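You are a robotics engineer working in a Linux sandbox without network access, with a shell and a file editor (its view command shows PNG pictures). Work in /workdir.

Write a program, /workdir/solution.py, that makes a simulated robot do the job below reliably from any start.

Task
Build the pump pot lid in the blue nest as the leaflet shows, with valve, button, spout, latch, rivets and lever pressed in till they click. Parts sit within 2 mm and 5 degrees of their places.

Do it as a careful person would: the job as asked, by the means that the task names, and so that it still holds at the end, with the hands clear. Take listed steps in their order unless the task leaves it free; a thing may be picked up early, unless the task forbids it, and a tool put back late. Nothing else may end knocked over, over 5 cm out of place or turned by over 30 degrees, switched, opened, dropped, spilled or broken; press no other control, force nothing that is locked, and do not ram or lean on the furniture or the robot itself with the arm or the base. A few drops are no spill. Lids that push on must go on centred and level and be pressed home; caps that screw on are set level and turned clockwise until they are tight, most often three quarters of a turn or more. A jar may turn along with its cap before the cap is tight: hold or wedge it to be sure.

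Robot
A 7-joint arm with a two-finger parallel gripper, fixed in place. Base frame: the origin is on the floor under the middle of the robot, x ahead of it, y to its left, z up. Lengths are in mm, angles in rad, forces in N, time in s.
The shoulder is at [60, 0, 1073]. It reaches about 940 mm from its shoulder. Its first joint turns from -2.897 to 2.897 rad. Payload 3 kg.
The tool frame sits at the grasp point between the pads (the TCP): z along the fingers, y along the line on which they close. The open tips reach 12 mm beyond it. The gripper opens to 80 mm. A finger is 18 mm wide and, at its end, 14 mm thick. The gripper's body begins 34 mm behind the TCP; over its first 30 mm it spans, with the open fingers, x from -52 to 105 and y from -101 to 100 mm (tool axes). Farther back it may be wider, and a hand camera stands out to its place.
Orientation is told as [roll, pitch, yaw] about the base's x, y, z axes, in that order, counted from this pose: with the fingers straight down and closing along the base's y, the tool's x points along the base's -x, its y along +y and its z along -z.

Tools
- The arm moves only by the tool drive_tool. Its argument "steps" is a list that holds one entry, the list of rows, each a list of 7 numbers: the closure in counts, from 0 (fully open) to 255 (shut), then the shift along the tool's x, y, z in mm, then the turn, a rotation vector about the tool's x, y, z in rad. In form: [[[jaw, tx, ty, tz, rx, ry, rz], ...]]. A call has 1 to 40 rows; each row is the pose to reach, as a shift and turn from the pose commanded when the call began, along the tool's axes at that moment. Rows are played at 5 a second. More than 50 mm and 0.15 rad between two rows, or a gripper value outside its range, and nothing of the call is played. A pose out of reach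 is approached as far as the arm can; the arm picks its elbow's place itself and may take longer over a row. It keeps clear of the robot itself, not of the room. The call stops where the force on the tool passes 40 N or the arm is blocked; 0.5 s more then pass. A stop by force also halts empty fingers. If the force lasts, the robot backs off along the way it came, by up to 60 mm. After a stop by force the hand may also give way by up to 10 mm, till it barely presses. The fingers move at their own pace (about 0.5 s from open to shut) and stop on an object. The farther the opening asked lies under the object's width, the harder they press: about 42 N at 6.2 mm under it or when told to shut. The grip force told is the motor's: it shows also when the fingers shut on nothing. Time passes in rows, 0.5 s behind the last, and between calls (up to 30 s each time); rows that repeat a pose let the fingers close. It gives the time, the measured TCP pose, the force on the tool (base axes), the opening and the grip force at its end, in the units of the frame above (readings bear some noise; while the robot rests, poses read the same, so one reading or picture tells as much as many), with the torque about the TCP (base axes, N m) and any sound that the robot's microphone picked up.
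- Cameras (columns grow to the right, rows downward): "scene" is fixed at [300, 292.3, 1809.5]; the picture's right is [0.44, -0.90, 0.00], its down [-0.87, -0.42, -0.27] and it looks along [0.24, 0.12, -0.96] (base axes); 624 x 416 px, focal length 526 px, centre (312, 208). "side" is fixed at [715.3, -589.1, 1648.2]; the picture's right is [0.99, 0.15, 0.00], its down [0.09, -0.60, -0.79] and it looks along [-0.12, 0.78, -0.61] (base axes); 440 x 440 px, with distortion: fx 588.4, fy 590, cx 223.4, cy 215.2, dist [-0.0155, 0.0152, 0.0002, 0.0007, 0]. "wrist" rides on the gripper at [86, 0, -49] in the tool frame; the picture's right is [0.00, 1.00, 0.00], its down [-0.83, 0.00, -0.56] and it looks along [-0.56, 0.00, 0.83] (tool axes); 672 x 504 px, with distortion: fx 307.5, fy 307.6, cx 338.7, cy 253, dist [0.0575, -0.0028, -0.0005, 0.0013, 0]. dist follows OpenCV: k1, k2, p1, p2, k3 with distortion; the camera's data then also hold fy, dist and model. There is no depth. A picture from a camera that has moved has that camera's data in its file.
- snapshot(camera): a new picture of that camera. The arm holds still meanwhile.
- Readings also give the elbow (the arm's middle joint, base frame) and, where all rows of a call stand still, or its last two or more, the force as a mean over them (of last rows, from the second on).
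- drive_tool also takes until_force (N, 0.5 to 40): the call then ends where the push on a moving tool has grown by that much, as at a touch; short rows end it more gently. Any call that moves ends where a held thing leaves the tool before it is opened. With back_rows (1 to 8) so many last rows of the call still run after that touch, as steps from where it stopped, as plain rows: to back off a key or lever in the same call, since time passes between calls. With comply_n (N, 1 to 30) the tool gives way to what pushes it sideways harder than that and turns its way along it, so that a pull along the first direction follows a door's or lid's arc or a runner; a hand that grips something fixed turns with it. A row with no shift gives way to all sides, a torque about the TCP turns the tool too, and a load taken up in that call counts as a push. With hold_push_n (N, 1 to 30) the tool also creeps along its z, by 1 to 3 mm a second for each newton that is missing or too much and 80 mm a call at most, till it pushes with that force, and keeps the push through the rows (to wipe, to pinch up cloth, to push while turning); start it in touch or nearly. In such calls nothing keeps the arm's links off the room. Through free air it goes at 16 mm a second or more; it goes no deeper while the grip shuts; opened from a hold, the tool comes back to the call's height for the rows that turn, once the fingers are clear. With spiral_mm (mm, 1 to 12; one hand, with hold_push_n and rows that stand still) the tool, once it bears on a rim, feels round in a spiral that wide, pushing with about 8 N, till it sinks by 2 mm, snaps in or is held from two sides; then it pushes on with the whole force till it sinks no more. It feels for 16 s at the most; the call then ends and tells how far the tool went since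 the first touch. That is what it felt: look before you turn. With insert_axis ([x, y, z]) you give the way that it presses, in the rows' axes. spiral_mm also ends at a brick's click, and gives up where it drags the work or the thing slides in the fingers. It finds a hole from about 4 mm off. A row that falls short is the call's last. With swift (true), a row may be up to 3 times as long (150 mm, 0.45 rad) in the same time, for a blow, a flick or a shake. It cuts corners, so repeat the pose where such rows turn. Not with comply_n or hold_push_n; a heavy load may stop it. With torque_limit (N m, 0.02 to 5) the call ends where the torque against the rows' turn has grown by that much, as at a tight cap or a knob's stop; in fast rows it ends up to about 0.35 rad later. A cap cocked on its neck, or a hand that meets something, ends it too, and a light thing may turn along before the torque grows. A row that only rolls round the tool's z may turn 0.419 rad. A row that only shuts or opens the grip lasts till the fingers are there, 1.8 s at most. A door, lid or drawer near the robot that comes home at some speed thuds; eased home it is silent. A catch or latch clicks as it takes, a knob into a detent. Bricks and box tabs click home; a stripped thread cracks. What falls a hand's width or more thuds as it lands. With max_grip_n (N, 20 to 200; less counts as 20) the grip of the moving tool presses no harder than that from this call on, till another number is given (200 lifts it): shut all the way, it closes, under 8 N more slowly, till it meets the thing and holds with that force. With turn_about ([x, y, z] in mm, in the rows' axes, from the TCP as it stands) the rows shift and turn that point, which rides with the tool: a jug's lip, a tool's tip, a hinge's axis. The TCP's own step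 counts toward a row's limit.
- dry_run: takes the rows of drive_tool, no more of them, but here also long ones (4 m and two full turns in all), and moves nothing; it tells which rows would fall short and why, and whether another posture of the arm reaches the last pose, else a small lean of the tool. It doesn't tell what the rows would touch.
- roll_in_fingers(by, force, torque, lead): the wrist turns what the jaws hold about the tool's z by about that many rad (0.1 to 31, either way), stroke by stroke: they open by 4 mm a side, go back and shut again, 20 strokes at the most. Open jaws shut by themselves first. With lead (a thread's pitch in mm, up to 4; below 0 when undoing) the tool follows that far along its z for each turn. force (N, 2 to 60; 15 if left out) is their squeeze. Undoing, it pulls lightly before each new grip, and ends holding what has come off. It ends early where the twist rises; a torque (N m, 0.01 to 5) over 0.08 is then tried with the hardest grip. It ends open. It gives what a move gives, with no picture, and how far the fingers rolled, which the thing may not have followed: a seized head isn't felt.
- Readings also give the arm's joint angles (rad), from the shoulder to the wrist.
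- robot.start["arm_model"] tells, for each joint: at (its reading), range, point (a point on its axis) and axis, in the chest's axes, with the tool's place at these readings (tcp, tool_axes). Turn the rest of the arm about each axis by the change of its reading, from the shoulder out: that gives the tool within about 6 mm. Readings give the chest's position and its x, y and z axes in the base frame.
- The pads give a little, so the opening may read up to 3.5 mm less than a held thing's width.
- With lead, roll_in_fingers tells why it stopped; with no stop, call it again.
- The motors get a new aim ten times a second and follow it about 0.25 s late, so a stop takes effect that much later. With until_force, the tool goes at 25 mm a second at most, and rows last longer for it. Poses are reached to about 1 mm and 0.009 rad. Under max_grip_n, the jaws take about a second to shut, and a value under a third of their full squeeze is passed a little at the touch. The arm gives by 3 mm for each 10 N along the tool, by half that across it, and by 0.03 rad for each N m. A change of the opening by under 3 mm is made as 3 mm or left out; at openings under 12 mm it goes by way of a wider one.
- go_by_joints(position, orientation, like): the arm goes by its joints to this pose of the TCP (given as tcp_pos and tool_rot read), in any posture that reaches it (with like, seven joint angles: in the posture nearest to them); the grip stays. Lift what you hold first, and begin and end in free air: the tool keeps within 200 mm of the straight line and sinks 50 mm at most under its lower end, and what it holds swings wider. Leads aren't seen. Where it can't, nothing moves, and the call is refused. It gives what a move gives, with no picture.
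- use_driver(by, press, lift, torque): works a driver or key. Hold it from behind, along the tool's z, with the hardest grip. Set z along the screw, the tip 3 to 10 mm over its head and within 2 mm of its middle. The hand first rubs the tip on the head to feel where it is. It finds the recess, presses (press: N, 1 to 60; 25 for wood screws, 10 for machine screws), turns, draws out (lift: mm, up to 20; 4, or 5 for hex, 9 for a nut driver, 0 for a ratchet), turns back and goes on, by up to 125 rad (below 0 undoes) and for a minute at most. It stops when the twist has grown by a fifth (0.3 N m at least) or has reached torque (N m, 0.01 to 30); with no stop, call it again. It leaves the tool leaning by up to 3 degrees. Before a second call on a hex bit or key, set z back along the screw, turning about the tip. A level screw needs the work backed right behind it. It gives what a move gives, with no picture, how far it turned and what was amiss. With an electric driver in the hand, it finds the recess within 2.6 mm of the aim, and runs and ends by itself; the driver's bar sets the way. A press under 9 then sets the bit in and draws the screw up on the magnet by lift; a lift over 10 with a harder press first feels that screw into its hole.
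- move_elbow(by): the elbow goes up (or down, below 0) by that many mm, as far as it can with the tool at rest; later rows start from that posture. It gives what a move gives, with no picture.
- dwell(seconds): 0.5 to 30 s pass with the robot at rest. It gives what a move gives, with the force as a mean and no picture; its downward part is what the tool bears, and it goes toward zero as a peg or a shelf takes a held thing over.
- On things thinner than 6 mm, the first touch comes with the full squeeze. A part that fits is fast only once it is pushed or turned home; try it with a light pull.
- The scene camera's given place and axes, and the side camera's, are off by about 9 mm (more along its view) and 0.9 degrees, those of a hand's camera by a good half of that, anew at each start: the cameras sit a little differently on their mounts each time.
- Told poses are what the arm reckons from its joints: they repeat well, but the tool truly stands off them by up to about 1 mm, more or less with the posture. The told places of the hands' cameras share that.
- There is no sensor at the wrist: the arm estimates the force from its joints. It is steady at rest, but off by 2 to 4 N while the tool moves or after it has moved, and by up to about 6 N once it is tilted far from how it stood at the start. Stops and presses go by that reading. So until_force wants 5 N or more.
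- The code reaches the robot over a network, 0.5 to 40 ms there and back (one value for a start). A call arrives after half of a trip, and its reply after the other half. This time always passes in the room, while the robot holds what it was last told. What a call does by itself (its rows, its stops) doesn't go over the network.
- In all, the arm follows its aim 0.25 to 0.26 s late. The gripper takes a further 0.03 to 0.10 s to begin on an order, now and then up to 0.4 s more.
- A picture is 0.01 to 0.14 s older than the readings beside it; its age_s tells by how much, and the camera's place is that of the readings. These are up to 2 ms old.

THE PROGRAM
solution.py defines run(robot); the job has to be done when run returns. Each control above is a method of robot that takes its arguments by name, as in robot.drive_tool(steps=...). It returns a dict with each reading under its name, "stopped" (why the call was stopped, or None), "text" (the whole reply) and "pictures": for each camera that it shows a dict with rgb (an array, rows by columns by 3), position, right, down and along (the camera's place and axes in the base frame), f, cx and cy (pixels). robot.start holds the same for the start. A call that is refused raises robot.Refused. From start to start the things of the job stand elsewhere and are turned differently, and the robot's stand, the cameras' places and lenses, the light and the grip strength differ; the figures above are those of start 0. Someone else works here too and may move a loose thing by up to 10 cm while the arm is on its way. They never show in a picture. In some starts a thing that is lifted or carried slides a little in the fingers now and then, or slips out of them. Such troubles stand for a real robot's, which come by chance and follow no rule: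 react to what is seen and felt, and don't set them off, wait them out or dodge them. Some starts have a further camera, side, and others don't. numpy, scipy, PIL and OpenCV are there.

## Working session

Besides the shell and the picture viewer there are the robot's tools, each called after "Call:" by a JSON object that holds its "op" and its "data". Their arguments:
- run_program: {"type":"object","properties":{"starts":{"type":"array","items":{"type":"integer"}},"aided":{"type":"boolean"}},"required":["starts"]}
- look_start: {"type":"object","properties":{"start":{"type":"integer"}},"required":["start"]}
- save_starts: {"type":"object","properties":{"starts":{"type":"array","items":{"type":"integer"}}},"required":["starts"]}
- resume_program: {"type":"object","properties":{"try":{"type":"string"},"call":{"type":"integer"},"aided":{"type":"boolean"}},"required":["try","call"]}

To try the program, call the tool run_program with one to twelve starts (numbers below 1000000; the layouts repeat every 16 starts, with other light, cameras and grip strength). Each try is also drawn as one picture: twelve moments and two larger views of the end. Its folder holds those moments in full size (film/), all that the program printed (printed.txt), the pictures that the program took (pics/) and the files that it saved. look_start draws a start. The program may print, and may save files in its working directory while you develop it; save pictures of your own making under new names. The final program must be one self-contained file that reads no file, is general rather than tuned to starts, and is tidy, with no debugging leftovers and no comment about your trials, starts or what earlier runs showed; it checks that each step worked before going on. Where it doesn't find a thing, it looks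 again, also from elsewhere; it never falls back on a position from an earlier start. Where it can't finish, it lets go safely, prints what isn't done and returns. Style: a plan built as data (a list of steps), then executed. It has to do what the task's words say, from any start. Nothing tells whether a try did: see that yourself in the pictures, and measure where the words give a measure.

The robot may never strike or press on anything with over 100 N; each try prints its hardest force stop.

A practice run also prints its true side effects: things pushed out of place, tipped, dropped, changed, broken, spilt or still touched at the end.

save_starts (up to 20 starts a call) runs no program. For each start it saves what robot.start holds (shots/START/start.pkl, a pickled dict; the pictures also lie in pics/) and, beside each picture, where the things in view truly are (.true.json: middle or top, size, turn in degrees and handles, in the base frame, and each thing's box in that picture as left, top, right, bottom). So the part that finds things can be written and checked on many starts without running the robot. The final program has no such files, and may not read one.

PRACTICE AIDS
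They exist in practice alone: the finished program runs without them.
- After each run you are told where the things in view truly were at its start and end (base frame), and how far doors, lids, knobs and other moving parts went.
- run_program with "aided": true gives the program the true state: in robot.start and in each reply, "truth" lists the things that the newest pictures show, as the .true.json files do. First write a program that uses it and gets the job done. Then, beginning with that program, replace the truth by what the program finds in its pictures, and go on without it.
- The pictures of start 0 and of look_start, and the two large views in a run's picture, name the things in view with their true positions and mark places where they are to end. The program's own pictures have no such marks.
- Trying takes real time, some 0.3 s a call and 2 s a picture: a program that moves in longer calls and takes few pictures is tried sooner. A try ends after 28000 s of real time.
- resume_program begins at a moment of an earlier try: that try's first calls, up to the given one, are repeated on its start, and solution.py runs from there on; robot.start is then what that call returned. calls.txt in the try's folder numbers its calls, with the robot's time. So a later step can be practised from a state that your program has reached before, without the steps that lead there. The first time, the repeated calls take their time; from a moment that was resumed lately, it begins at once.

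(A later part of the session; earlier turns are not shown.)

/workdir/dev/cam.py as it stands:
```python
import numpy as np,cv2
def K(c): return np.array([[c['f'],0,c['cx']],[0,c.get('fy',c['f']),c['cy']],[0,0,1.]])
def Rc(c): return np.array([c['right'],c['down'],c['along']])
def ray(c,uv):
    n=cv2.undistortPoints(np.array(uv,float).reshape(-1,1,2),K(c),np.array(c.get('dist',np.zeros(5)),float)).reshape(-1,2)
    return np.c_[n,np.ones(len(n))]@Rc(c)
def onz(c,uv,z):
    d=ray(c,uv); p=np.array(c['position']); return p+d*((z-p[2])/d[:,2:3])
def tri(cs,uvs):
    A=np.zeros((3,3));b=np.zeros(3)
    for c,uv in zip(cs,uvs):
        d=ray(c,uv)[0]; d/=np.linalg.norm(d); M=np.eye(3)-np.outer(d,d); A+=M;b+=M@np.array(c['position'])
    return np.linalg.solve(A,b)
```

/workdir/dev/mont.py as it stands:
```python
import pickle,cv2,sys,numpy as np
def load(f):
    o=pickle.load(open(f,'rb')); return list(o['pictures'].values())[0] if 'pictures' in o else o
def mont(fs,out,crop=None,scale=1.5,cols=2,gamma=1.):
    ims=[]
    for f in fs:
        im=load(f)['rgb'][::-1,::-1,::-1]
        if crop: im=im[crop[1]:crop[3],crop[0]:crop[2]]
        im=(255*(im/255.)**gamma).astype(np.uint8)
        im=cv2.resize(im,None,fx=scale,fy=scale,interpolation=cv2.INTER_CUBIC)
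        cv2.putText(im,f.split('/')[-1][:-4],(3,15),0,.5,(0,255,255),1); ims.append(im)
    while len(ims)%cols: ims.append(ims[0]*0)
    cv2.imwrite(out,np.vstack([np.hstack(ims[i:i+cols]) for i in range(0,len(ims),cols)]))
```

Call:
{"op": "run_program", "data": {"starts": [0]}}

```text
start 0: the program ran to its end; ended at 127 s after 70 calls; force stops 0; side effects: none; picture: runs/005_start0/film.png
truly, at the start (base frame, mm): black lid housing middle [328.0, 730.0, 779.0], turned 166.0 degrees; large steel spring middle [359.0, 443.0, 766.0], turned 1.0 degrees; white pump bellows middle [409.0, 328.0, 770.0], turned -140.0 degrees; blue lid cover middle [718.0, 424.0, 764.0], turned -154.0 degrees; green air valve middle [600.0, 281.0, 781.0], turned -45.0 degrees; grey pump button middle [491.0, 241.0, 764.0], turned -140.0 degrees; chrome spout middle [552.0, 319.0, 761.0], turned -25.0 degrees; red thumb latch middle [763.0, 143.0, 757.0], turned -166.0 degrees; white push rivet middle [469.0, 562.0, 756.0], turned 108.0 degrees; white push rivet middle [640.0, 120.0, 756.0], turned 111.0 degrees; white push rivet middle [655.0, 303.0, 756.0], turned 32.0 degrees; yellow lock lever middle [630.0, 249.0, 783.0], turned -45.0 degrees
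truly, at the end (base frame, mm): black lid housing middle [328.0, 730.0, 779.0], turned 166.0 degrees; large steel spring middle [359.0, 443.0, 766.0], turned 1.0 degrees; white pump bellows middle [409.0, 328.0, 770.0], turned -140.0 degrees; blue lid cover middle [718.0, 424.0, 764.0], turned -154.0 degrees; green air valve middle [600.0, 281.0, 781.0], turned -45.0 degrees; grey pump button middle [491.0, 241.0, 764.0], turned -140.0 degrees; chrome spout middle [552.0, 319.0, 761.0], turned -25.0 degrees; red thumb latch middle [763.0, 143.0, 757.0], turned -166.0 degrees; white push rivet middle [469.0, 562.0, 756.0], turned 108.0 degrees; white push rivet middle [640.0, 120.0, 756.0], turned 111.0 degrees; white push rivet middle [655.0, 303.0, 756.0], turned 32.0 degrees; yellow lock lever middle [630.0, 249.0, 783.0], turned -45.0 degrees
 1.2 -0.7 -1.6] [0.0105 0.0043 0.0068] [0.6, 0.3, -1.5]
small [-0.3, 0, 0] [ 1.4 -0.7 -1.7] [0.0105 0.0043 0.0068] [0.5, 0.3, -1.6]
small [0, 1, 0] [ 1.  -0.1 -1.3] [0.0105 0.0043 0.0068] [-0.2, 1.1, 0.1]
small [0, -1, 0] [ 0.4 -0.7 -1.4] [0.0105 0.0043 0.0068] [0.5, -0.4, -0.6]
small [0, 0, 0.5] [ 0.5 -0.6 -0.9] [0.0105 0.0043 0.0068] [-1.7, 0.6, -2.4]
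small [0, 0, -0.5] [ 0.4 -0.6 -1.6] [0.0105 0.0043 0.0068] [-1.1, 0.7, -0.1]
small [5, 0, 0] [ 1.1 -0.4 -1.1] [0.0105 0.0043 0.0068] [-0.5, -0.7, -2.7]
small [-5, 0, 0] [ 1.  -0.2 -1.3] [0.0105 0.0043 0.0068] [-0.2, -0.5, -1.0]
small [0, 0, -20] [ 0.9  0.2 -0.8] [0.0123 0.0033 0.0068] [2.3, 1.5, -0.9]
small [0, 0, 20] [ 0.8 -0.7 -1.3] [0.0105 0.0043 0.0068] [1.4, -0.3, -0.8]
jaw 0 80.0 0.1
jaw 60 61.1 0.1
jaw 120 41.9 0.0
jaw 180 24.0 0.1
jaw 220 10.9 0.1
jaw 240 3.8 0.1
jaw 255 0.0 32.8
t: 116.5
tcp_pos: [478.2, 302.1, 1439.9]
tool_rot: [1.567, -0.002, -2.358]
wrist_force: [0.6, 4.0, -3.2]
wrist_torque: [-0.59, -0.27, -0.49]
gripper_width: 49.0
gripper_force: 0.0
joint angles: [0.874, -0.101, 0.183, 1.749, -1.525, 1.843, -3.061]
elbow: [80.1, 46.8, 1396.1]
chest position: [-0.1, -0.0, 1073.1]
chest axes: [[1.0, 0.0, 0.0], [0.0, 1.0, 0.0], [0.0, 0.0, 1.0]]
t: 123.6
tcp_pos: [478.3, 301.8, 1440.0]
tool_rot: [-0.519, -1.567, -0.271]
wrist_force: [-0.9, 2.7, -3.0]
wrist_torque: [-0.46, -0.16, -0.15]
gripper_width: 49.0
gripper_force: 0.1
joint angles: [0.796, -0.103, 0.257, 1.747, -1.52, 1.836, 1.649]
elbow: [78.0, 48.1, 1395.0]
chest position: [-0.1, -0.0, 1073.1]
chest axes: [[1.0, 0.0, 0.0], [0.0, 1.0, 0.0], [0.0, 0.0, 1.0]]
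t: 126.5
tcp_pos: [478.6, 301.8, 1440.1]
tool_rot: [-1.573, 0.002, 0.782]
wrist_force: [0.1, 2.8, -2.4]
wrist_torque: [-0.35, -0.05, -0.32]
gripper_width: 49.0
gripper_force: 0.1
joint angles: [0.925, -0.099, 0.136, 1.751, -1.536, 1.848, 0.082]
elbow: [81.1, 47.0, 1395.9]
chest position: [-0.1, -0.0, 1073.1]
chest axes: [[1.0, 0.0, 0.0], [0.0, 1.0, 0.0], [0.0, 0.0, 1.0]]
{'stopped': None, 'text': 'would fall short: row 1 (row 1: the arm is stretched; short by 300.0 mm and 0.0 rad; no clear posture reaches the last pose from here)', 'would fall short': 'row 1 (row 1: the arm is stretched; short by 300.0 mm and 0.0 rad; no clear posture reaches the last pose from here)', 'pictures': {}}
```

```bash
cd /workdir/runs/005*; cut -c1-260 printed.txt | grep -v "^stopped\|^\[\]" | head -70
```

```text
TOUCH ('up', 0) [280.7, 527.9, 761.7] [0.0, -0.002, 2.356] [-2.1  0.9  3. ] [-0.09, 0.0, 0.08] [0.955, 0.628, 0.199, 2.093, -0.272, 0.443, -0.995] True
TOUCH ('up', 20) [279.9, 528.0, 764.0] [0.0, 0.349, 2.353] [-1.  -0.7  2. ] [-0.37, -0.16, -0.15] [1.169, 0.661, 0.068, 1.953, -0.532, 0.759, -0.695] True
TOUCH ('up', 35) [279.5, 528.6, 764.7] [-0.002, 0.615, 2.356] [0.1 0.6 1.6] [-0.41, -0.03, -0.26] [1.283, 0.74, 0.031, 1.817, -0.648, 1.03, -0.579] True
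TOUCH ('up', 45) [280.5, 527.2, 764.6] [0.002, 0.784, 2.356] [-0.5 -1.4  3.3] [-0.18, 0.03, -0.2] [1.342, 0.812, 0.016, 1.717, -0.7, 1.208, -0.541] True
TOUCH ('up', 55) [279.9, 528.5, 766.2] [0.0, 0.959, 2.362] [ 0.3 -0.6  0. ] [-0.21, -0.14, -0.33] [1.405, 0.897, -0.003, 1.604, -0.747, 1.389, -0.522] True
TOUCH ('up', 62) [279.6, 527.4, 774.2] [-0.004, 1.082, 2.349] [ 1.1  0.  -0.3] [-0.45, -0.22, -0.38] [1.443, 0.949, -0.017, 1.527, -0.771, 1.524, -0.52] True
TOUCH ('up', 70) [279.9, 528.7, 782.8] [0.009, 1.218, 2.37] [ 0.7 -0.7 -0.5] [-0.37, -0.22, -0.24] [1.487, 1.014, -0.038, 1.442, -0.806, 1.658, -0.541] True
TOUCH ('dn', 20) [201.3, 607.5, 763.9] [-0.004, -0.342, 2.353] [-0.5  0.2  0.8] [0.19, 0.12, 0.07] [0.885, 0.752, 0.422, 2.009, 0.103, 0.288, -1.267] True
TOUCH ('dn', 30) [199.4, 608.2, 764.4] [0.002, -0.529, 2.358] [ 0.8 -1.8  0.4] [0.15, 0.19, 0.14] [0.66, 0.843, 0.635, 2.035, 0.216, 0.216, -1.489] True
TOUCH ('dn', 40) [199.7, 608.1, 772.4] [-0.002, -0.691, 2.354] [ 0.2 -0.8  0.3] [0.13, 0.4, 0.34] [0.461, 0.951, 0.813, 2.063, 0.258, 0.171, -1.642] True
TOUCH ('dn', 50) [200.6, 608.1, 790.4] [0.005, -0.866, 2.349] [-0.2  0.3 -2.5] [0.41, 0.33, 0.17] [0.272, 1.086, 0.972, 2.086, 0.257, 0.176, -1.761] True
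small [0.3, 0, 0] [ 1.1 -0.8 -0.5] [0.0105 0.0043 0.0068] [0.3, 0.2, -0.9]
small [0.3, 0, 0] [ 0.8 -0.7 -0.4] [0.0105 0.0043 0.0068] [0.3, 0.3, -1.0]
small [0.3, 0, 0] [ 0.4 -0.6 -1.6] [0.0105 0.0043 0.0068] [-1.2, -0.1, -0.9]
small [0.3, 0, 0] [ 1.3 -0.2 -1.5] [0.0105 0.0043 0.0068] [-0.4, -0.5, -1.7]
small [-0.3, 0, 0] [ 1.5 -0.2 -1.6] [0.0105 0.0043 0.0068] [-0.3, -0.5, -1.8]
small [-0.3, 0, 0] [ 0.7 -0.7 -1.7] [0.0105 0.0043 0.0068] [0.5, 0.3, -1.5]
small [-0.3, 0, 0] [ 1.2 -0.7 -1.6] [0.0105 0.0043 0.0068] [0.6, 0.3, -1.5]
small [-0.3, 0, 0] [ 1.4 -0.7 -1.7] [0.0105 0.0043 0.0068] [0.5, 0.3, -1.6]
small [0, 1, 0] [ 1.  -0.1 -1.3] [0.0105 0.0043 0.0068] [-0.2, 1.1, 0.1]
small [0, -1, 0] [ 0.4 -0.7 -1.4] [0.0105 0.0043 0.0068] [0.5, -0.4, -0.6]
small [0, 0, 0.5] [ 0.5 -0.6 -0.9] [0.0105 0.0043 0.0068] [-1.7, 0.6, -2.4]
small [0, 0, -0.5] [ 0.4 -0.6 -1.6] [0.0105 0.0043 0.0068] [-1.1, 0.7, -0.1]
small [5, 0, 0] [ 1.1 -0.4 -1.1] [0.0105 0.0043 0.0068] [-0.5, -0.7, -2.7]
small [-5, 0, 0] [ 1.  -0.2 -1.3] [0.0105 0.0043 0.0068] [-0.2, -0.5, -1.0]
small [0, 0, -20] [ 0.9  0.2 -0.8] [0.0123 0.0033 0.0068] [2.3, 1.5, -0.9]
small [0, 0, 20] [ 0.8 -0.7 -1.3] [0.0105 0.0043 0.0068] [1.4, -0.3, -0.8]
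jaw 0 80.0 0.1
jaw 60 61.1 0.1
jaw 120 41.9 0.0
jaw 180 24.0 0.1
jaw 220 10.9 0.1
jaw 240 3.8 0.1
jaw 255 0.0 32.8
t: 116.5
tcp_pos: [478.2, 302.1, 1439.9]
tool_rot: [1.567, -0.002, -2.358]
wrist_force: [0.6, 4.0, -3.2]
wrist_torque: [-0.59, -0.27, -0.49]
gripper_width: 49.0
gripper_force: 0.0
joint angles: [0.874, -0.101, 0.183, 1.749, -1.525, 1.843, -3.061]
elbow: [80.1, 46.8, 1396.1]
chest position: [-0.1, -0.0, 1073.1]
chest axes: [[1.0, 0.0, 0.0], [0.0, 1.0, 0.0], [0.0, 0.0, 1.0]]
t: 123.6
tcp_pos: [478.3, 301.8, 1440.0]
tool_rot: [-0.519, -1.567, -0.271]
wrist_force: [-0.9, 2.7, -3.0]
wrist_torque: [-0.46, -0.16, -0.15]
gripper_width: 49.0
gripper_force: 0.1
joint angles: [0.796, -0.103, 0.257, 1.747, -1.52, 1.836, 1.649]
elbow: [78.0, 48.1, 1395.0]
chest position: [-0.1, -0.0, 1073.1]
chest axes: [[1.0, 0.0, 0.0], [0.0, 1.0, 0.0], [0.0, 0.0, 1.0]]
t: 126.5
tcp_pos: [478.6, 301.8, 1440.1]
tool_rot: [-1.573, 0.002, 0.782]
wrist_force: [0.1, 2.8, -2.4]
wrist_torque: [-0.35, -0.05, -0.32]
gripper_width: 49.0
gripper_force: 0.1
joint angles: [0.925, -0.099, 0.136, 1.751, -1.536, 1.848, 0.082]
elbow: [81.1, 47.0, 1395.9]
chest position: [-0.1, -0.0, 1073.1]
chest axes: [[1.0, 0.0, 0.0], [0.0, 1.0, 0.0], [0.0, 0.0, 1.0]]
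{'stopped': None, 'text': 'would fall short: row 1 (row 1: the arm is stretched; short by 300.0 mm and 0.0 rad; no clear posture reaches the last pose from here)', 'would fall short': 'row 1 (row 1: the arm is stretched; short by 300.0 mm and 0.0 rad; no clear
```

```bash
cd /workdir/runs/005*; python3 - <<'E'
import sys,glob; sys.path.insert(0,'/workdir/dev')
from mont import *
from cam import *
fs=sorted(glob.glob('snap*.pkl')); print(fs)
mont(fs[:3],'/tmp/a.png',(110,0,560,200),2.5,1,.7)
mont(fs[3:6],'/tmp/b.png',None,1.,3)
E
```

```text
['snap000jaw.pkl', 'snap001jaw.pkl', 'snap002jaw.pkl', 'snap003hand.pkl', 'snap004hand.pkl', 'snap005hand.pkl']
```

View /tmp/a.png

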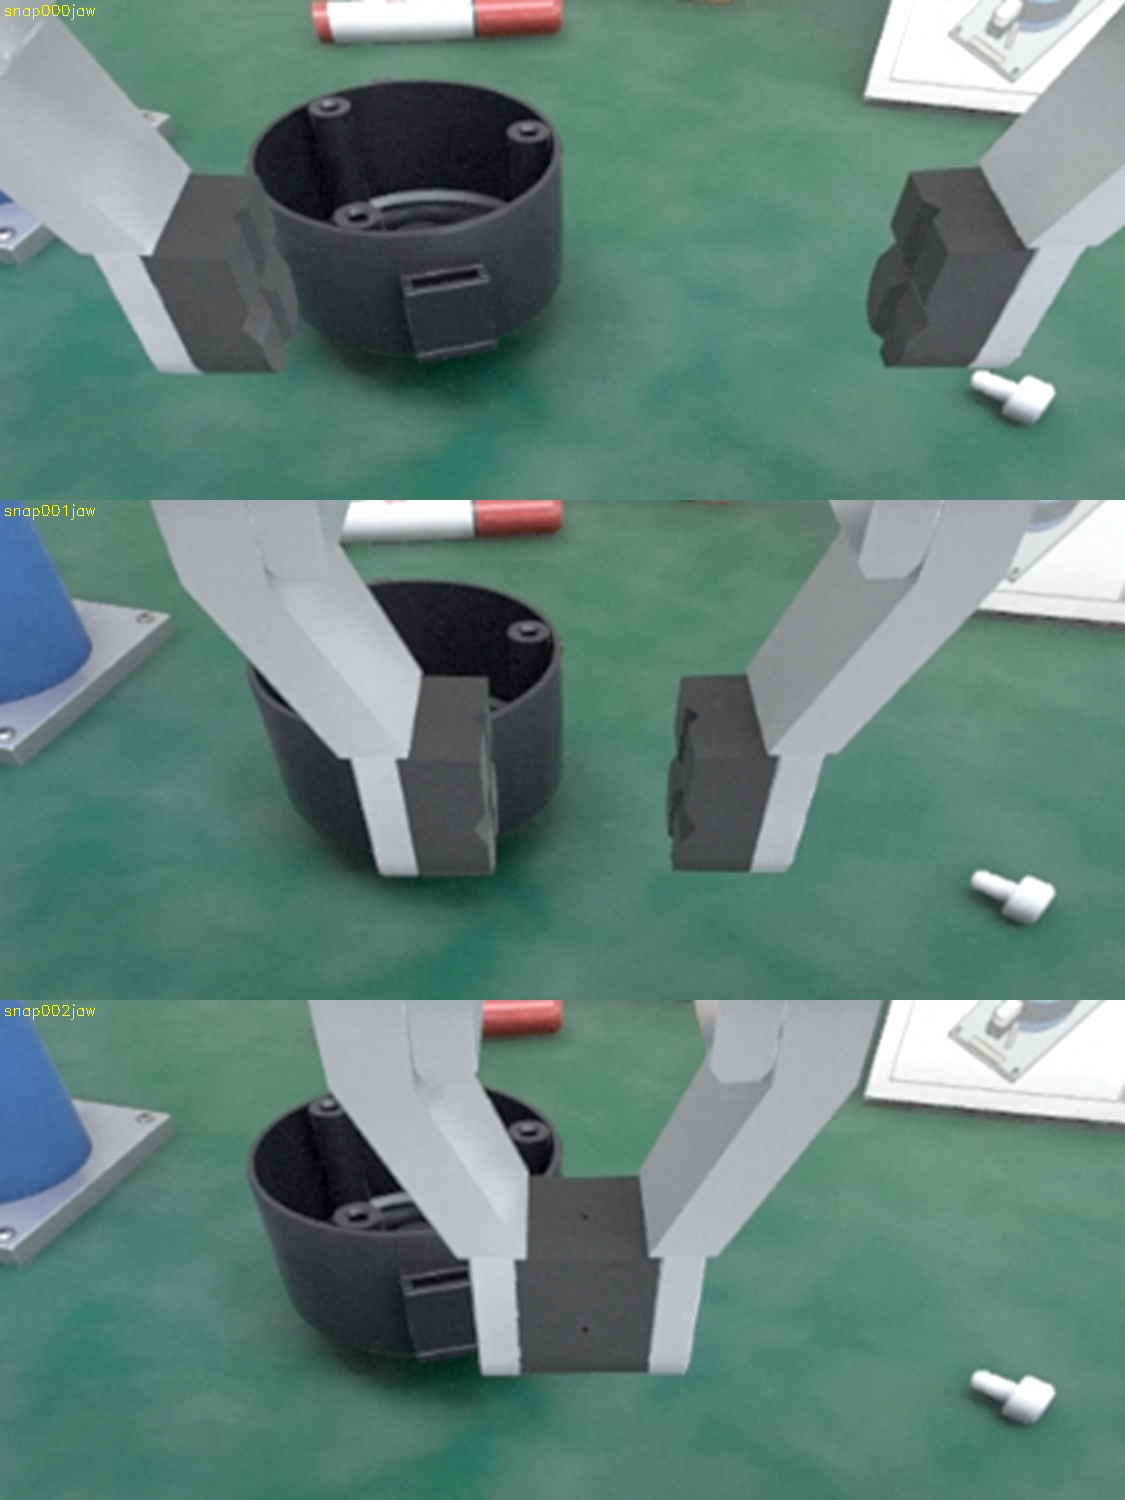

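View /tmp/b.png

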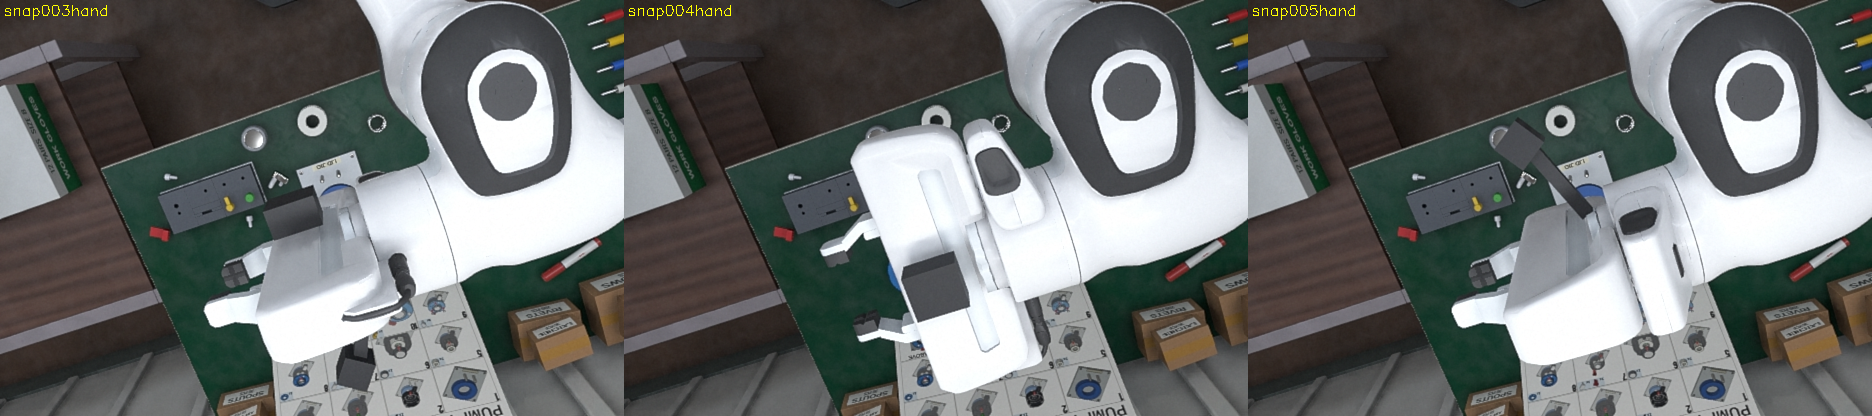

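```bash
cd /workdir/dev; cat > p10_geom.py <<'E'
import math

import cv2
import numpy as np
from scipy.optimize import least_squares
from scipy.spatial.transform import Rotation

# ---------------------------------------------------------------------------
# Poses: 4 x 4 matrices, mm and rad
# ---------------------------------------------------------------------------

X, Y, Z = np.eye(3)


def pose(rotation=None, place=(0.0, 0.0, 0.0)):
    out = np.eye(4)
    if rotation is not None:
        out[:3, :3] = rotation
    out[:3, 3] = place
    return out


def shift(x, y=0.0, z=0.0):
    return pose(place=x if np.ndim(x) else (x, y, z))


def turn(vector):
    return pose(cv2.Rodrigues(np.asarray(vector, float))[0])


def level(x, y, z, yaw=0.0):
    return shift(x, y, z) @ turn(Z * yaw)


def inverse(a):
    return pose(a[:3, :3].T, -a[:3, :3].T @ a[:3, 3])


def apply(a, points):
    return np.asarray(points, float) @ a[:3, :3].T + a[:3, 3]


def rotvec(a):
    return Rotation.from_matrix(a[:3, :3]).as_rotvec()


def nudge(a, step):
    """The pose shifted by step[:3] and turned by step[3:] about its own origin, in the outer axes."""
    return pose(turn(step[3:])[:3, :3] @ a[:3, :3], a[:3, 3] + step[:3])


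def difference(a, b):
    """The step that nudges b onto a."""
    return np.r_[a[:3, 3] - b[:3, 3], rotvec(a @ inverse(b))]


def norm(vector):
    return float(np.linalg.norm(vector))


def unit(vector):
    return np.asarray(vector, float) / (np.linalg.norm(vector, axis=-1, keepdims=True) + 1e-12)


def wrap(angle):
    return (angle + math.pi) % math.tau - math.pi


def bearing(vector):
    return math.atan2(vector[1], vector[0])


def polar(radius, angle):
    return np.array([radius * math.cos(angle), radius * math.sin(angle), 0.0])


def align(a, b):
    """The shortest turn that brings direction a onto direction b."""
    axis = np.cross(a, b)
    if norm(axis) < 1e-9 and np.dot(a, b) < 0:
        return turn(unit(np.cross(a, X if abs(a[0]) < 0.9 else Y)) * math.pi)
    return turn(unit(axis) * math.atan2(norm(axis), np.dot(a, b)))
E
cat > p20_shape.py <<'E'


# ---------------------------------------------------------------------------
# Shapes: solids, and the edges that a camera sees of them
# ---------------------------------------------------------------------------

def slab_span(start, way, low, high):
    way = np.where(np.abs(way) < 1e-9, 1e-9, way)
    a, b = (low - start) / way, (high - start) / way
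    return np.minimum(a, b), np.maximum(a, b)


def disc_span(start, way, radius):
    a = (way ** 2).sum(1) + 1e-12
    b = (start * way).sum(1)
    root = np.sqrt(np.maximum(b * b - a * ((start ** 2).sum(1) - radius ** 2), 0.0))
    return (-b - root) / a, (-b + root) / a


class Shape:
    """Upright tubes and boxes. Edges carry a sign: +1 where their inner side is the darker one."""

    def __init__(self):
        self.tubes, self.boxes, self.flanks = [], [], []
        self.edges = np.zeros((0, 7))

    def _add(self, points, tangents, sign):
        self.edges = np.vstack([self.edges, np.c_[points, tangents, np.full(len(points), sign)]])
        return self

    def ring(self, radius, z, at=(0, 0), sign=0, count=None):
        angles = np.linspace(0, math.tau, count or int(np.clip(radius * 3, 16, 96)), endpoint=False)
        c, s = np.cos(angles), np.sin(angles)
        return self._add(np.c_[at[0] + radius * c, at[1] + radius * s, z + 0 * c], np.c_[-s, c, 0 * c], sign)

    def line(self, a, b, sign=0, count=None):
        a, b = np.array(a, float), np.array(b, float)
        count = count or int(np.clip(norm(b - a) / 1.5, 4, 30))
        share = (np.arange(count) + 1.0)[:, None] / (count + 1)
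        return self._add(a + share * (b - a), np.tile(unit(b - a), (count, 1)), sign)

    def outline(self, corners, z, sign=0, count=None):
        for a, b in zip(corners, corners[1:] + corners[:1]):
            self.line((*a, z), (*b, z), sign, count)
        return self

    def frame(self, x0, x1, y0, y1, z, sign=0, count=None):
        return self.outline([(x0, y0), (x1, y0), (x1, y1), (x0, y1)], z, sign, count)

    def flank(self, radius, z0, z1, at=(0, 0), count=None):
        for z in np.linspace(z0, z1, (count or int(np.clip((z1 - z0) / 1.2, 3, 16))) + 2)[1:-1]:
            self.flanks.append((at[0], at[1], z, radius))
        return self

    def tube(self, radius, z0, z1, at=(0, 0), bore=0.0):
        self.tubes.append((np.array(at[:2], float), radius, bore, z0, z1))
        return self

    def box(self, x0, x1, y0, y1, z0, z1):
        self.boxes.append((np.array([x0, y0, z0], float), np.array([x1, y1, z1], float)))
        return self

    def block(self, x0, x1, y0, y1, z0, z1, count=None):
        """A box with all of its edges."""
        self.frame(x0, x1, y0, y1, z0, count=count).frame(x0, x1, y0, y1, z1, count=count)
        for x, y in ((x0, y0), (x1, y0), (x1, y1), (x0, y1)):
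            self.line((x, y, z0), (x, y, z1), count=count)
        return self.box(x0, x1, y0, y1, z0, z1)

    def contour(self, eye):
        """Rows of point, tangent and sign for all edges and for the flanks as seen from the eye."""
        if not self.flanks:
            return self.edges
        flanks = np.array(self.flanks)
        to_eye = eye[:2] - flanks[:, :2]
        middle = np.arctan2(to_eye[:, 1], to_eye[:, 0])
        spread = np.arccos(np.clip(flanks[:, 3] / (np.linalg.norm(to_eye, axis=1) + 1e-9), 0, 1))
        rows = [self.edges]
        for angle in (middle - spread, middle + spread):
            rim = flanks[:, :2] + flanks[:, 3:] * np.c_[np.cos(angle), np.sin(angle)]
            rows.append(np.c_[rim, flanks[:, 2], np.tile([0.0, 0.0, 1.0, 0.0], (len(rim), 1))])
        return np.vstack(rows)

    def hides(self, points, eye, grow=-0.15):
        """Which points have some of the solids, grown by a margin, between them and the eye."""
        way = unit(eye - points)
        hidden = np.zeros(len(points), bool)
        for low, high in self.boxes:
            near, far = slab_span(points, way, low - grow, high + grow)
            hidden |= far.min(1) - np.maximum(near.max(1), 0) > 0.05
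        for at, radius, bore, z0, z1 in self.tubes:
            near, far = slab_span(points[:, 2], way[:, 2], z0 - grow, z1 + grow)
            enter, leave = disc_span(points[:, :2] - at, way[:, :2], radius + grow)
            near, far = np.maximum(np.maximum(near, enter), 0), np.minimum(far, leave)
            inside = far - near
            if bore:
                enter, leave = disc_span(points[:, :2] - at, way[:, :2], bore - grow)
                inside = inside - np.maximum(np.minimum(far, leave) - np.maximum(near, enter), 0)
            hidden |= inside > 0.05
        return hidden

    def distance(self, points):
        """How far each point is from the solids; below 0 inside."""
        best = np.full(len(points), np.inf)
        gaps = [np.maximum(low - points, points - high) for low, high in self.boxes]
        for at, radius, bore, z0, z1 in self.tubes:
            r = np.hypot(points[:, 0] - at[0], points[:, 1] - at[1])
            gaps.append(np.c_[np.maximum(r - radius, bore - r) if bore else r - radius,
                              np.maximum(z0 - points[:, 2], points[:, 2] - z1)])
        for gap in gaps:
            best = np.minimum(best, np.linalg.norm(np.maximum(gap, 0), axis=1) + np.minimum(gap.max(1), 0))
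        return best

    def skin(self, pitch):
        """Points on the solids' surfaces, about pitch apart."""
        def spaced(low, high):
            return np.linspace(low, high, int(math.ceil((high - low) / pitch)) + 1)

        points = []
        for low, high in self.boxes:
            grid = np.stack(np.meshgrid(*map(spaced, low, high)), -1).reshape(-1, 3)
            points.append(grid[(np.isclose(grid, low) | np.isclose(grid, high)).any(1)])
        for at, radius, _, z0, z1 in self.tubes:
            angles = np.linspace(0, math.tau, 4 * max(3, int(math.ceil(radius * 1.6 / pitch))), endpoint=False)
            for z in spaced(z0, z1):
                points.append(np.c_[at[0] + radius * np.cos(angles), at[1] + radius * np.sin(angles), z + 0 * angles])
        return np.vstack(points)
E
cat > p30_view.py <<'E'


# ---------------------------------------------------------------------------
# Pictures, and fitting shapes to their edges
# ---------------------------------------------------------------------------

class View:
    """One picture with its camera. mount is how the camera truly sits against its told pose."""

    def __init__(self, picture, mount=None):
        self.rgb = np.asarray(picture["rgb"], np.float32)
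        self.tone = cv2.GaussianBlur(16.0 * np.sqrt(self.rgb + 8.0), (0, 0), 0.6)
        axes = Rotation.from_matrix(np.array([picture[k] for k in ("right", "down", "along")], float).T)
        self.told = pose(axes.as_matrix(), picture["position"])
        self.pose = self.told if mount is None else self.told @ mount
        self.focal = np.array([picture["f"], picture.get("fy", picture["f"])], float)
        self.centre = np.array([picture["cx"], picture["cy"]], float)
        self.dist = np.array(picture.get("dist", np.zeros(5)), float)
        self.fingers = []

    @property
    def eye(self):
        return self.pose[:3, 3]

    def project(self, points, camera=None):
        local = apply(inverse(self.pose if camera is None else camera), points)
        depth = np.maximum(local[..., 2], 1.0)
        x, y = np.clip(local[..., 0] / depth, -2, 2), np.clip(local[..., 1] / depth, -2, 2)
        k1, k2, p1, p2, k3 = self.dist
        r2 = x * x + y * y
        gain = 1 + r2 * (k1 + r2 * (k2 + r2 * k3))
        bent = np.stack([x * gain + 2 * p1 * x * y + p2 * (r2 + 2 * x * x),
                         y * gain + p1 * (r2 + 2 * y * y) + 2 * p2 * x * y], -1)
        return bent * self.focal + self.centre

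    def rays(self, pixels):
        matrix = np.array([[self.focal[0], 0, self.centre[0]], [0, self.focal[1], self.centre[1]], [0, 0, 1]])
        flat = cv2.undistortPoints(np.asarray(pixels, float).reshape(-1, 1, 2), matrix, self.dist).reshape(-1, 2)
        return np.c_[flat, np.ones(len(flat))] @ self.pose[:3, :3].T

    def on_level(self, pixels, z):
        rays = self.rays(pixels)
        return self.eye + rays * (z - self.eye[2]) / rays[:, 2:]

    def within(self, pixels, margin=5):
        size = np.array(self.rgb.shape[1::-1])
        return ((pixels > margin) & (pixels < size - 1 - margin)).all(-1)

    def sample(self, pixels, image=None):
        flat = pixels.reshape(-1, 2).astype(np.float32)
        grid = np.pad(flat, ((0, -len(flat) % 256), (0, 0))).reshape(-1, 256, 2)
        image = self.tone if image is None else image
        values = cv2.remap(image, grid, None, cv2.INTER_LINEAR, borderMode=cv2.BORDER_REPLICATE)
        return values.reshape(grid.shape[0] * 256, -1)[:len(flat)].reshape(pixels.shape[:-1] + image.shape[2:])

    def plan_view(self, frame, half, pitch):
        """The picture laid flat on the frame's xy plane; x runs along columns, y along rows."""
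        xs, ys = (np.arange(-h, h + pitch / 2, pitch) for h in half)
        grid = np.stack([*np.meshgrid(xs, ys), np.zeros((len(ys), len(xs)))], -1)
        pixels = self.project(apply(frame, grid))
        return self.sample(pixels, self.rgb), self.within(pixels, 1), grid

    def visible(self, shape, placed, others=()):
        """The shape's edge rows that this picture shows, and their indices."""
        eye = apply(inverse(placed), self.eye)
        rows = shape.contour(eye)
        points = apply(placed, rows[:, :3])
        seen = self.within(self.project(points)) & ~shape.hides(rows[:, :3], eye)
        for other, where in (*others, *self.fingers):
            back = inverse(where)
            seen &= ~other.hides(apply(back, points), apply(back, self.eye), grow=0.7)
        return rows[seen], np.flatnonzero(seen)

    def trace(self, rows, placed):
        """Pixels and outward normals of edge rows."""
        pixels = self.project(apply(placed, rows[:, :3]))
        along = unit(self.project(apply(placed, rows[:, :3] + 0.2 * rows[:, 3:6])) - pixels)
        return pixels, np.c_[-along[:, 1], along[:, 0]]

    def find_edges(self, pixels, normals, signs, reach):
        """For each pixel the offset along its normal of the likeliest edge, and that edge's weight."""
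        offsets = np.arange(-reach - 1.5, reach + 1.6, 0.5)
        along = np.c_[normals[:, 1], -normals[:, 0]]
        spots = (pixels[:, None, None] + offsets[None, :, None, None] * normals[:, None, None]
                 + np.array([-1.2, 0, 1.2])[None, None, :, None] * along[:, None, None])
        profile = self.sample(spots).mean(2)
        slope = profile[:, 2:] - profile[:, :-2]
        strength = np.linalg.norm(slope, axis=2)
        strength[slope.sum(2) * signs[:, None] < 0] = 0.0
        left, middle, right = strength[:, :-2], strength[:, 1:-1], strength[:, 2:]
        merit = np.where((middle >= left) & (middle > right), middle, 0.0)
        merit = merit * np.exp(-0.5 * (offsets[2:-2] / (0.7 * reach)) ** 2)
        best = (np.arange(len(pixels)), merit.argmax(1))
        bend = np.minimum(left[best] - 2 * middle[best] + right[best], -1e-6)
        offset = offsets[2:-2][best[1]] + 0.25 * np.clip((left[best] - right[best]) / bend, -2, 2)
        return offset, np.clip((middle[best] - 3.0) / 9.0, 0, 1) * (merit[best] > 0)
E
cat > devlib.py <<'E'
import glob,pickle,os
for _f in sorted(glob.glob('/workdir/dev/p[0-9][0-9]_*.py')):
    exec(compile(open(_f).read(),_f,'exec'))
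def loadview(f,mount=None):
    o=pickle.load(open(f,'rb')); v=View(list(o['pictures'].values())[0],mount); v.o=o; v.name=os.path.basename(f)[:-4]; return v
def overlay(v,items,centre=None,half=80,scale=4,gamma=.7,flip=True):
    if centre is None: centre=v.project(items[0][1][:3,3])
    cx,cy=int(centre[0]),int(centre[1])
    im=(255*(v.rgb/255)**gamma).astype(np.uint8)[:,:,::-1]
    M=np.array([[scale,0,(half-cx)*scale],[0,scale,(half-cy)*scale]],float)
    im=cv2.warpAffine(im,M,(int(2*half*scale),int(2*half*scale)),flags=cv2.INTER_CUBIC)
    for it in items:
        rows,_=v.visible(it[0],it[1],it[2] if len(it)>2 else ())
        for p in v.project(apply(it[1],rows[:,:3])):
            q=(M[:,:2]@p+M[:,2])*16
            cv2.circle(im,(int(q[0]),int(q[1])),16,(255,0,255),-1,cv2.LINE_AA,4)
    im=np.ascontiguousarray(im[::-1,::-1]) if flip else im
    cv2.putText(im,getattr(v,'name',''),(3,13),0,.45,(0,255,255),1)
    return im
def grid(ims,cols,out='/tmp/a.png'):
    ims=list(ims)
    while len(ims)%cols: ims.append(ims[0]*0)
    cv2.imwrite(out,np.vstack([np.hstack(ims[i:i+cols]) for i in range(0,len(ims),cols)]))
def rect(v,frame,half,pitch,gamma=.7,tick=10):
    im,ok,g=v.plan_view(frame,half,pitch)
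    im=np.ascontiguousarray((255*(im/255)**gamma).astype(np.uint8)[::-1,:,::-1])
    for x in range(-int(half[0]//tick)*tick,int(half[0])+1,tick):
        for y in range(-int(half[1]//tick)*tick,int(half[1])+1,tick):
            cv2.drawMarker(im,(int(round((x+half[0])/pitch)),int(round((half[1]-y)/pitch))),(0,255,255) if x and y else (0,0,255),cv2.MARKER_CROSS,5)
    return im
def measure(views,build,p0,free,reaches=(8,5,3,2,2),mountfree=True,jitter=.25,verbose=True):
    """build(p, view) -> list of (shape, pose). p includes m0..m5"""
    p=dict(p0); nv=len(views); J=np.zeros((nv,6))
    names=list(free)+(['m%d'%i for i in range(6)] if mountfree else [])
    def cam(p,v,j): return nudge(v.told,j*np.r_[1,1,1,.002,.002,.002])@shift(p['m0'],p['m1'],p['m2'])@turn([p['m3'],p['m4'],p['m5']])
    for reach in reaches:
        obs=[]
        for k,v in enumerate(views):
            v.pose=cam(p,v,J[k]); items=build(p,v); ob=[]
            for i,(s,T) in enumerate(items):
                rows,idx=v.visible(s,T,[it for j,it in enumerate(items) if j!=i and not getattr(it[0],'ghost',0)])
                if len(rows)==0: ob.append(None); continue
                px,n=v.trace(rows,T); off,w=v.find_edges(px,n,rows[:,6],reach)
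                ob.append((idx,px+off[:,None]*n,n,w))
            obs.append(ob)
        def one(q,k,j):
            v=views[k]; c=cam(q,v,j); r=[]
            for (s,T),ob in zip(build(q,v),obs[k]):
                if ob is None: continue
                rows=s.contour(apply(inverse(T),c[:3,3]))[ob[0]]
                r.append(((v.project(apply(T,rows[:,:3]),c)-ob[1])*ob[2]).sum(1)*np.sqrt(ob[3]))
            return np.concatenate(r) if r else np.zeros(0)
        for it in range(3):
            nn=len(names); H=np.zeros((nn+6*nv,)*2); g=np.zeros(nn+6*nv); rs=[]
            for k in range(nv):
                r=one(p,k,J[k]); rs.append(r); A=np.zeros((len(r),nn+6*nv))
                for i,nm in enumerate(names):
                    q=dict(p); q[nm]+=1e-4; A[:,i]=(one(q,k,J[k])-r)/1e-4
                if jitter:
                  for i in range(6):
                    j=J[k].copy(); j[i]+=1e-4; A[:,nn+6*k+i]=(one(p,k,j)-r)/1e-4
                w=1/(1+(r/(.2*reach))**2)/1.5**2
                H+=A.T@(A*w[:,None]); g+=A.T@(w*r)
            jj=1/max(jitter,1e-3)**2
            H[nn:,nn:]+=np.eye(6*nv)*jj; g[nn:]+=J.ravel()*jj
            H[:nn,:nn]+=np.eye(nn)*.02
            d=-np.linalg.solve(H,g)
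            for i,nm in enumerate(names): p[nm]+=d[i]
            J+=d[nn:].reshape(nv,6)
    for k,v in enumerate(views): v.pose=cam(p,v,J[k])
    sd=np.sqrt(np.diag(np.linalg.inv(H)))
    if verbose:
        print('med|r|',np.round([np.median(abs(r[r!=0])) for r in rs if (r!=0).any()],2),'jitter rms',np.round(J.std(0),2))
        print(', '.join(f'{n}={p[n]:.{4 if sd[i]<.02 and abs(p[n])<4 else 2}f}±{sd[i]:.1g}' for i,n in enumerate(names)))
    return p
E
cat > m1.py <<'E'
from devlib import *
fs=sorted(glob.glob('../runs/004_start7/snap*.pkl'))
V=[loadview(f) for f in fs]
ims=[rect(V[8],level(358,507,778,-np.pi/4),(70,110),.25),rect(V[8],level(358,507,758,-np.pi/4),(70,110),.25)]
a=np.hstack(ims); b=rect(V[9],level(460,250,780,-np.pi/4),(140,50),.25)
b=cv2.copyMakeBorder(b,0,0,0,a.shape[1]-b.shape[1],0)
cv2.imwrite('/tmp/a.png',np.vstack([a,b]))
E
python3 m1.py
```

```text
(no output)
```

View /tmp/a.png

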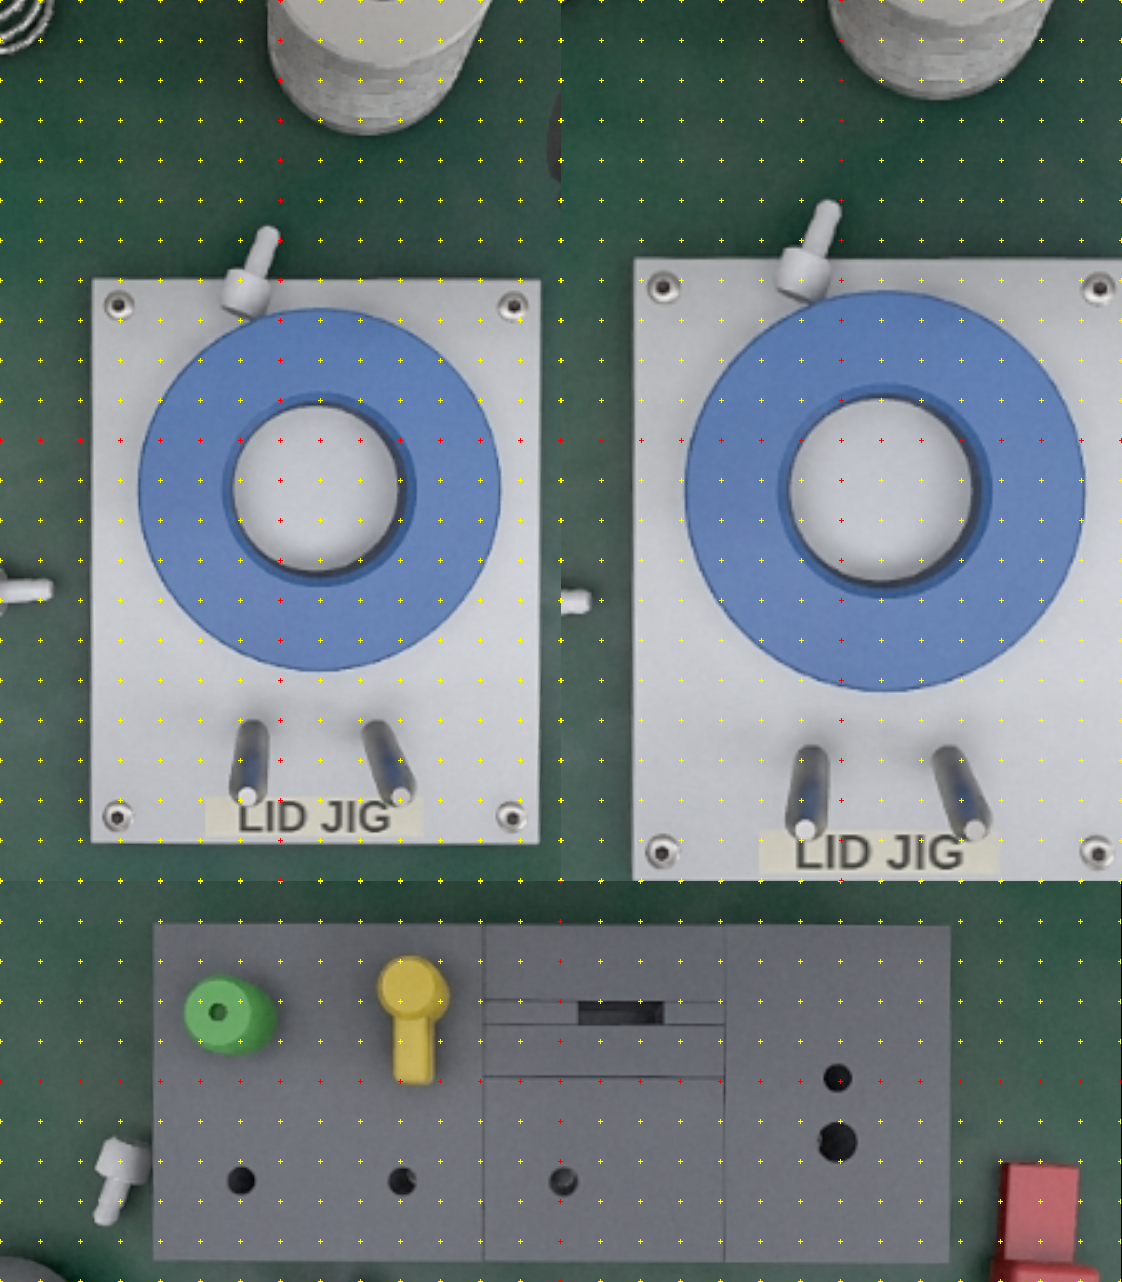

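```bash
cd /workdir/dev; cat > m2.py <<'E'
from devlib import *
fs=sorted(glob.glob('../runs/004_start7/snap*.pkl'))
V=[loadview(f) for f in fs]
c=apply(level(358,507,0,-np.pi/4),[10,-12.3,0]); r=apply(level(460,250,0,-np.pi/4),[-2.3,-2.8,0])
p=dict(jx=c[0],jy=c[1],ja=-np.pi/4,z=750,nr=45,nz=28,nb=22,pw=62,pb=58,pf=-98,pz=8,px=17,py=-68,pr=4,ph=45,
 rx=r[0],ry=r[1],ra=-np.pi/4,rw=100,rd=42,rz=30,h1=-78,h2=-38,h3=2.6,hy=-22,hr=3.5,sx=17.3,sy=19.8,sw=10.6,sd=3,bx=71.5,by=-12.5,br=5,ty=3.6,tr=3.5,
 m0=0,m1=0,m2=0,m3=0,m4=0,m5=0)
def build(p,v):
    j=Shape().ring(p['nr'],p['nz']-.5,count=90).tube(p['nr']-.3,8,p['nz']-.5,bore=p['nb']).ring(p['nr'],p['pz'],count=90).flank(p['nr'],9,27,count=10)
    j.ring(p['nb'],p['pz'],count=60).frame(-p['pw'],p['pw'],p['pf'],p['pb'],p['pz'],count=30)
    for s in(-1,1): j.flank(p['pr'],12,40,(s*p['px'],p['py']),count=12).tube(3.8,8,44,(s*p['px'],p['py'])).ring(2.3,p['ph'],(s*p['px'],p['py']),count=12)
    k=Shape().frame(-p['rw'],p['rw'],-p['rd'],p['rd'],p['rz'],count=30)
    for h in('h1','h2','h3'): k.ring(p['hr'],p['rz'],(p[h],p['hy']),1,count=20)
    k.ring(p['br'],p['rz'],(p['bx'],p['by']),1,count=24).ring(p['tr'],p['rz'],(p['bx'],p['ty']),1,count=20).frame(p['sx']-p['sw'],p['sx']+p['sw'],p['sy']-p['sd'],p['sy']+p['sd'],p['rz'],1,count=8)
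    return [(j,level(p['jx'],p['jy'],p['z'],p['ja'])),(k,level(p['rx'],p['ry'],p['z'],p['ra']))]
vs=[V[i] for i in(7,8,9,10,11,13,14,15,16,17,18,19,24)]
p=measure(vs,build,p,['jx','jy','ja','z','rx','ry','ra'],reaches=(16,12,8,5),jitter=0)
p=measure(vs,build,p,[k for k in p if k[0]!='m' and k!='pz'],reaches=(5,3,2,2,2))
pickle.dump(p,open('p7.pkl','wb'))
grid([overlay(v,build(p,v),(338,253),200,1.5) for v in (V[7],V[9],V[10])],3)
E
python3 m2.py
```

```text
med|r| [0.97 0.75 0.45 0.5  0.93 0.59 0.74 2.9  1.79 0.56 1.3  0.98] jitter rms [0. 0. 0. 0. 0. 0.]
jx=363.76±0.07, jy=490.93±0.06, ja=-0.7873±0.001, z=749.24±0.1, rx=464.22±0.04, ry=248.75±0.05, ra=-0.7844±0.0006, m0=-4.99±0.07, m1=4.93±0.1, m2=1.72±0.1, m3=-0.0004±0.0004, m4=-0.0026±0.0004, m5=-0.0026±0.0003
med|r| [0.12 0.09 0.13 0.09 0.11 0.11 0.15 0.14 0.11 0.12 0.14 0.15] jitter rms [0.11 0.1  0.12 0.05 0.05 0.02]
jx=363.89±0.2, jy=491.11±0.2, ja=-0.7868±0.001, z=749.32±0.4, nr=45.95±0.06, nz=25.70±0.1, nb=22.62±0.1, pw=61.71±0.09, pb=57.47±0.2, pf=-97.79±0.1, px=17.09±0.08, py=-67.90±0.1, pr=4.42±0.05, ph=47.09±0.4, rx=463.73±0.1, ry=249.12±0.1, ra=-0.7870±0.0009, rw=98.88±0.08, rd=41.88±0.06, rz=30.39±0.2, h1=-76.96±0.1, h2=-37.02±0.1, h3=2.93±0.1, hy=-21.96±0.08, hr=3.45±0.04, sx=16.95±0.2, sy=19.89±0.1, sw=10.67±0.1, sd=2.99±0.1, bx=70.86±0.1, by=-11.88±0.1, br=4.95±0.06, ty=4.09±0.1, tr=3.45±0.07, m0=-4.94±0.1, m1=5.50±0.2, m2=1.72±0.3, m3=0.0017±0.0007, m4=-0.0022±0.0006, m5=-0.0015±0.0006
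```

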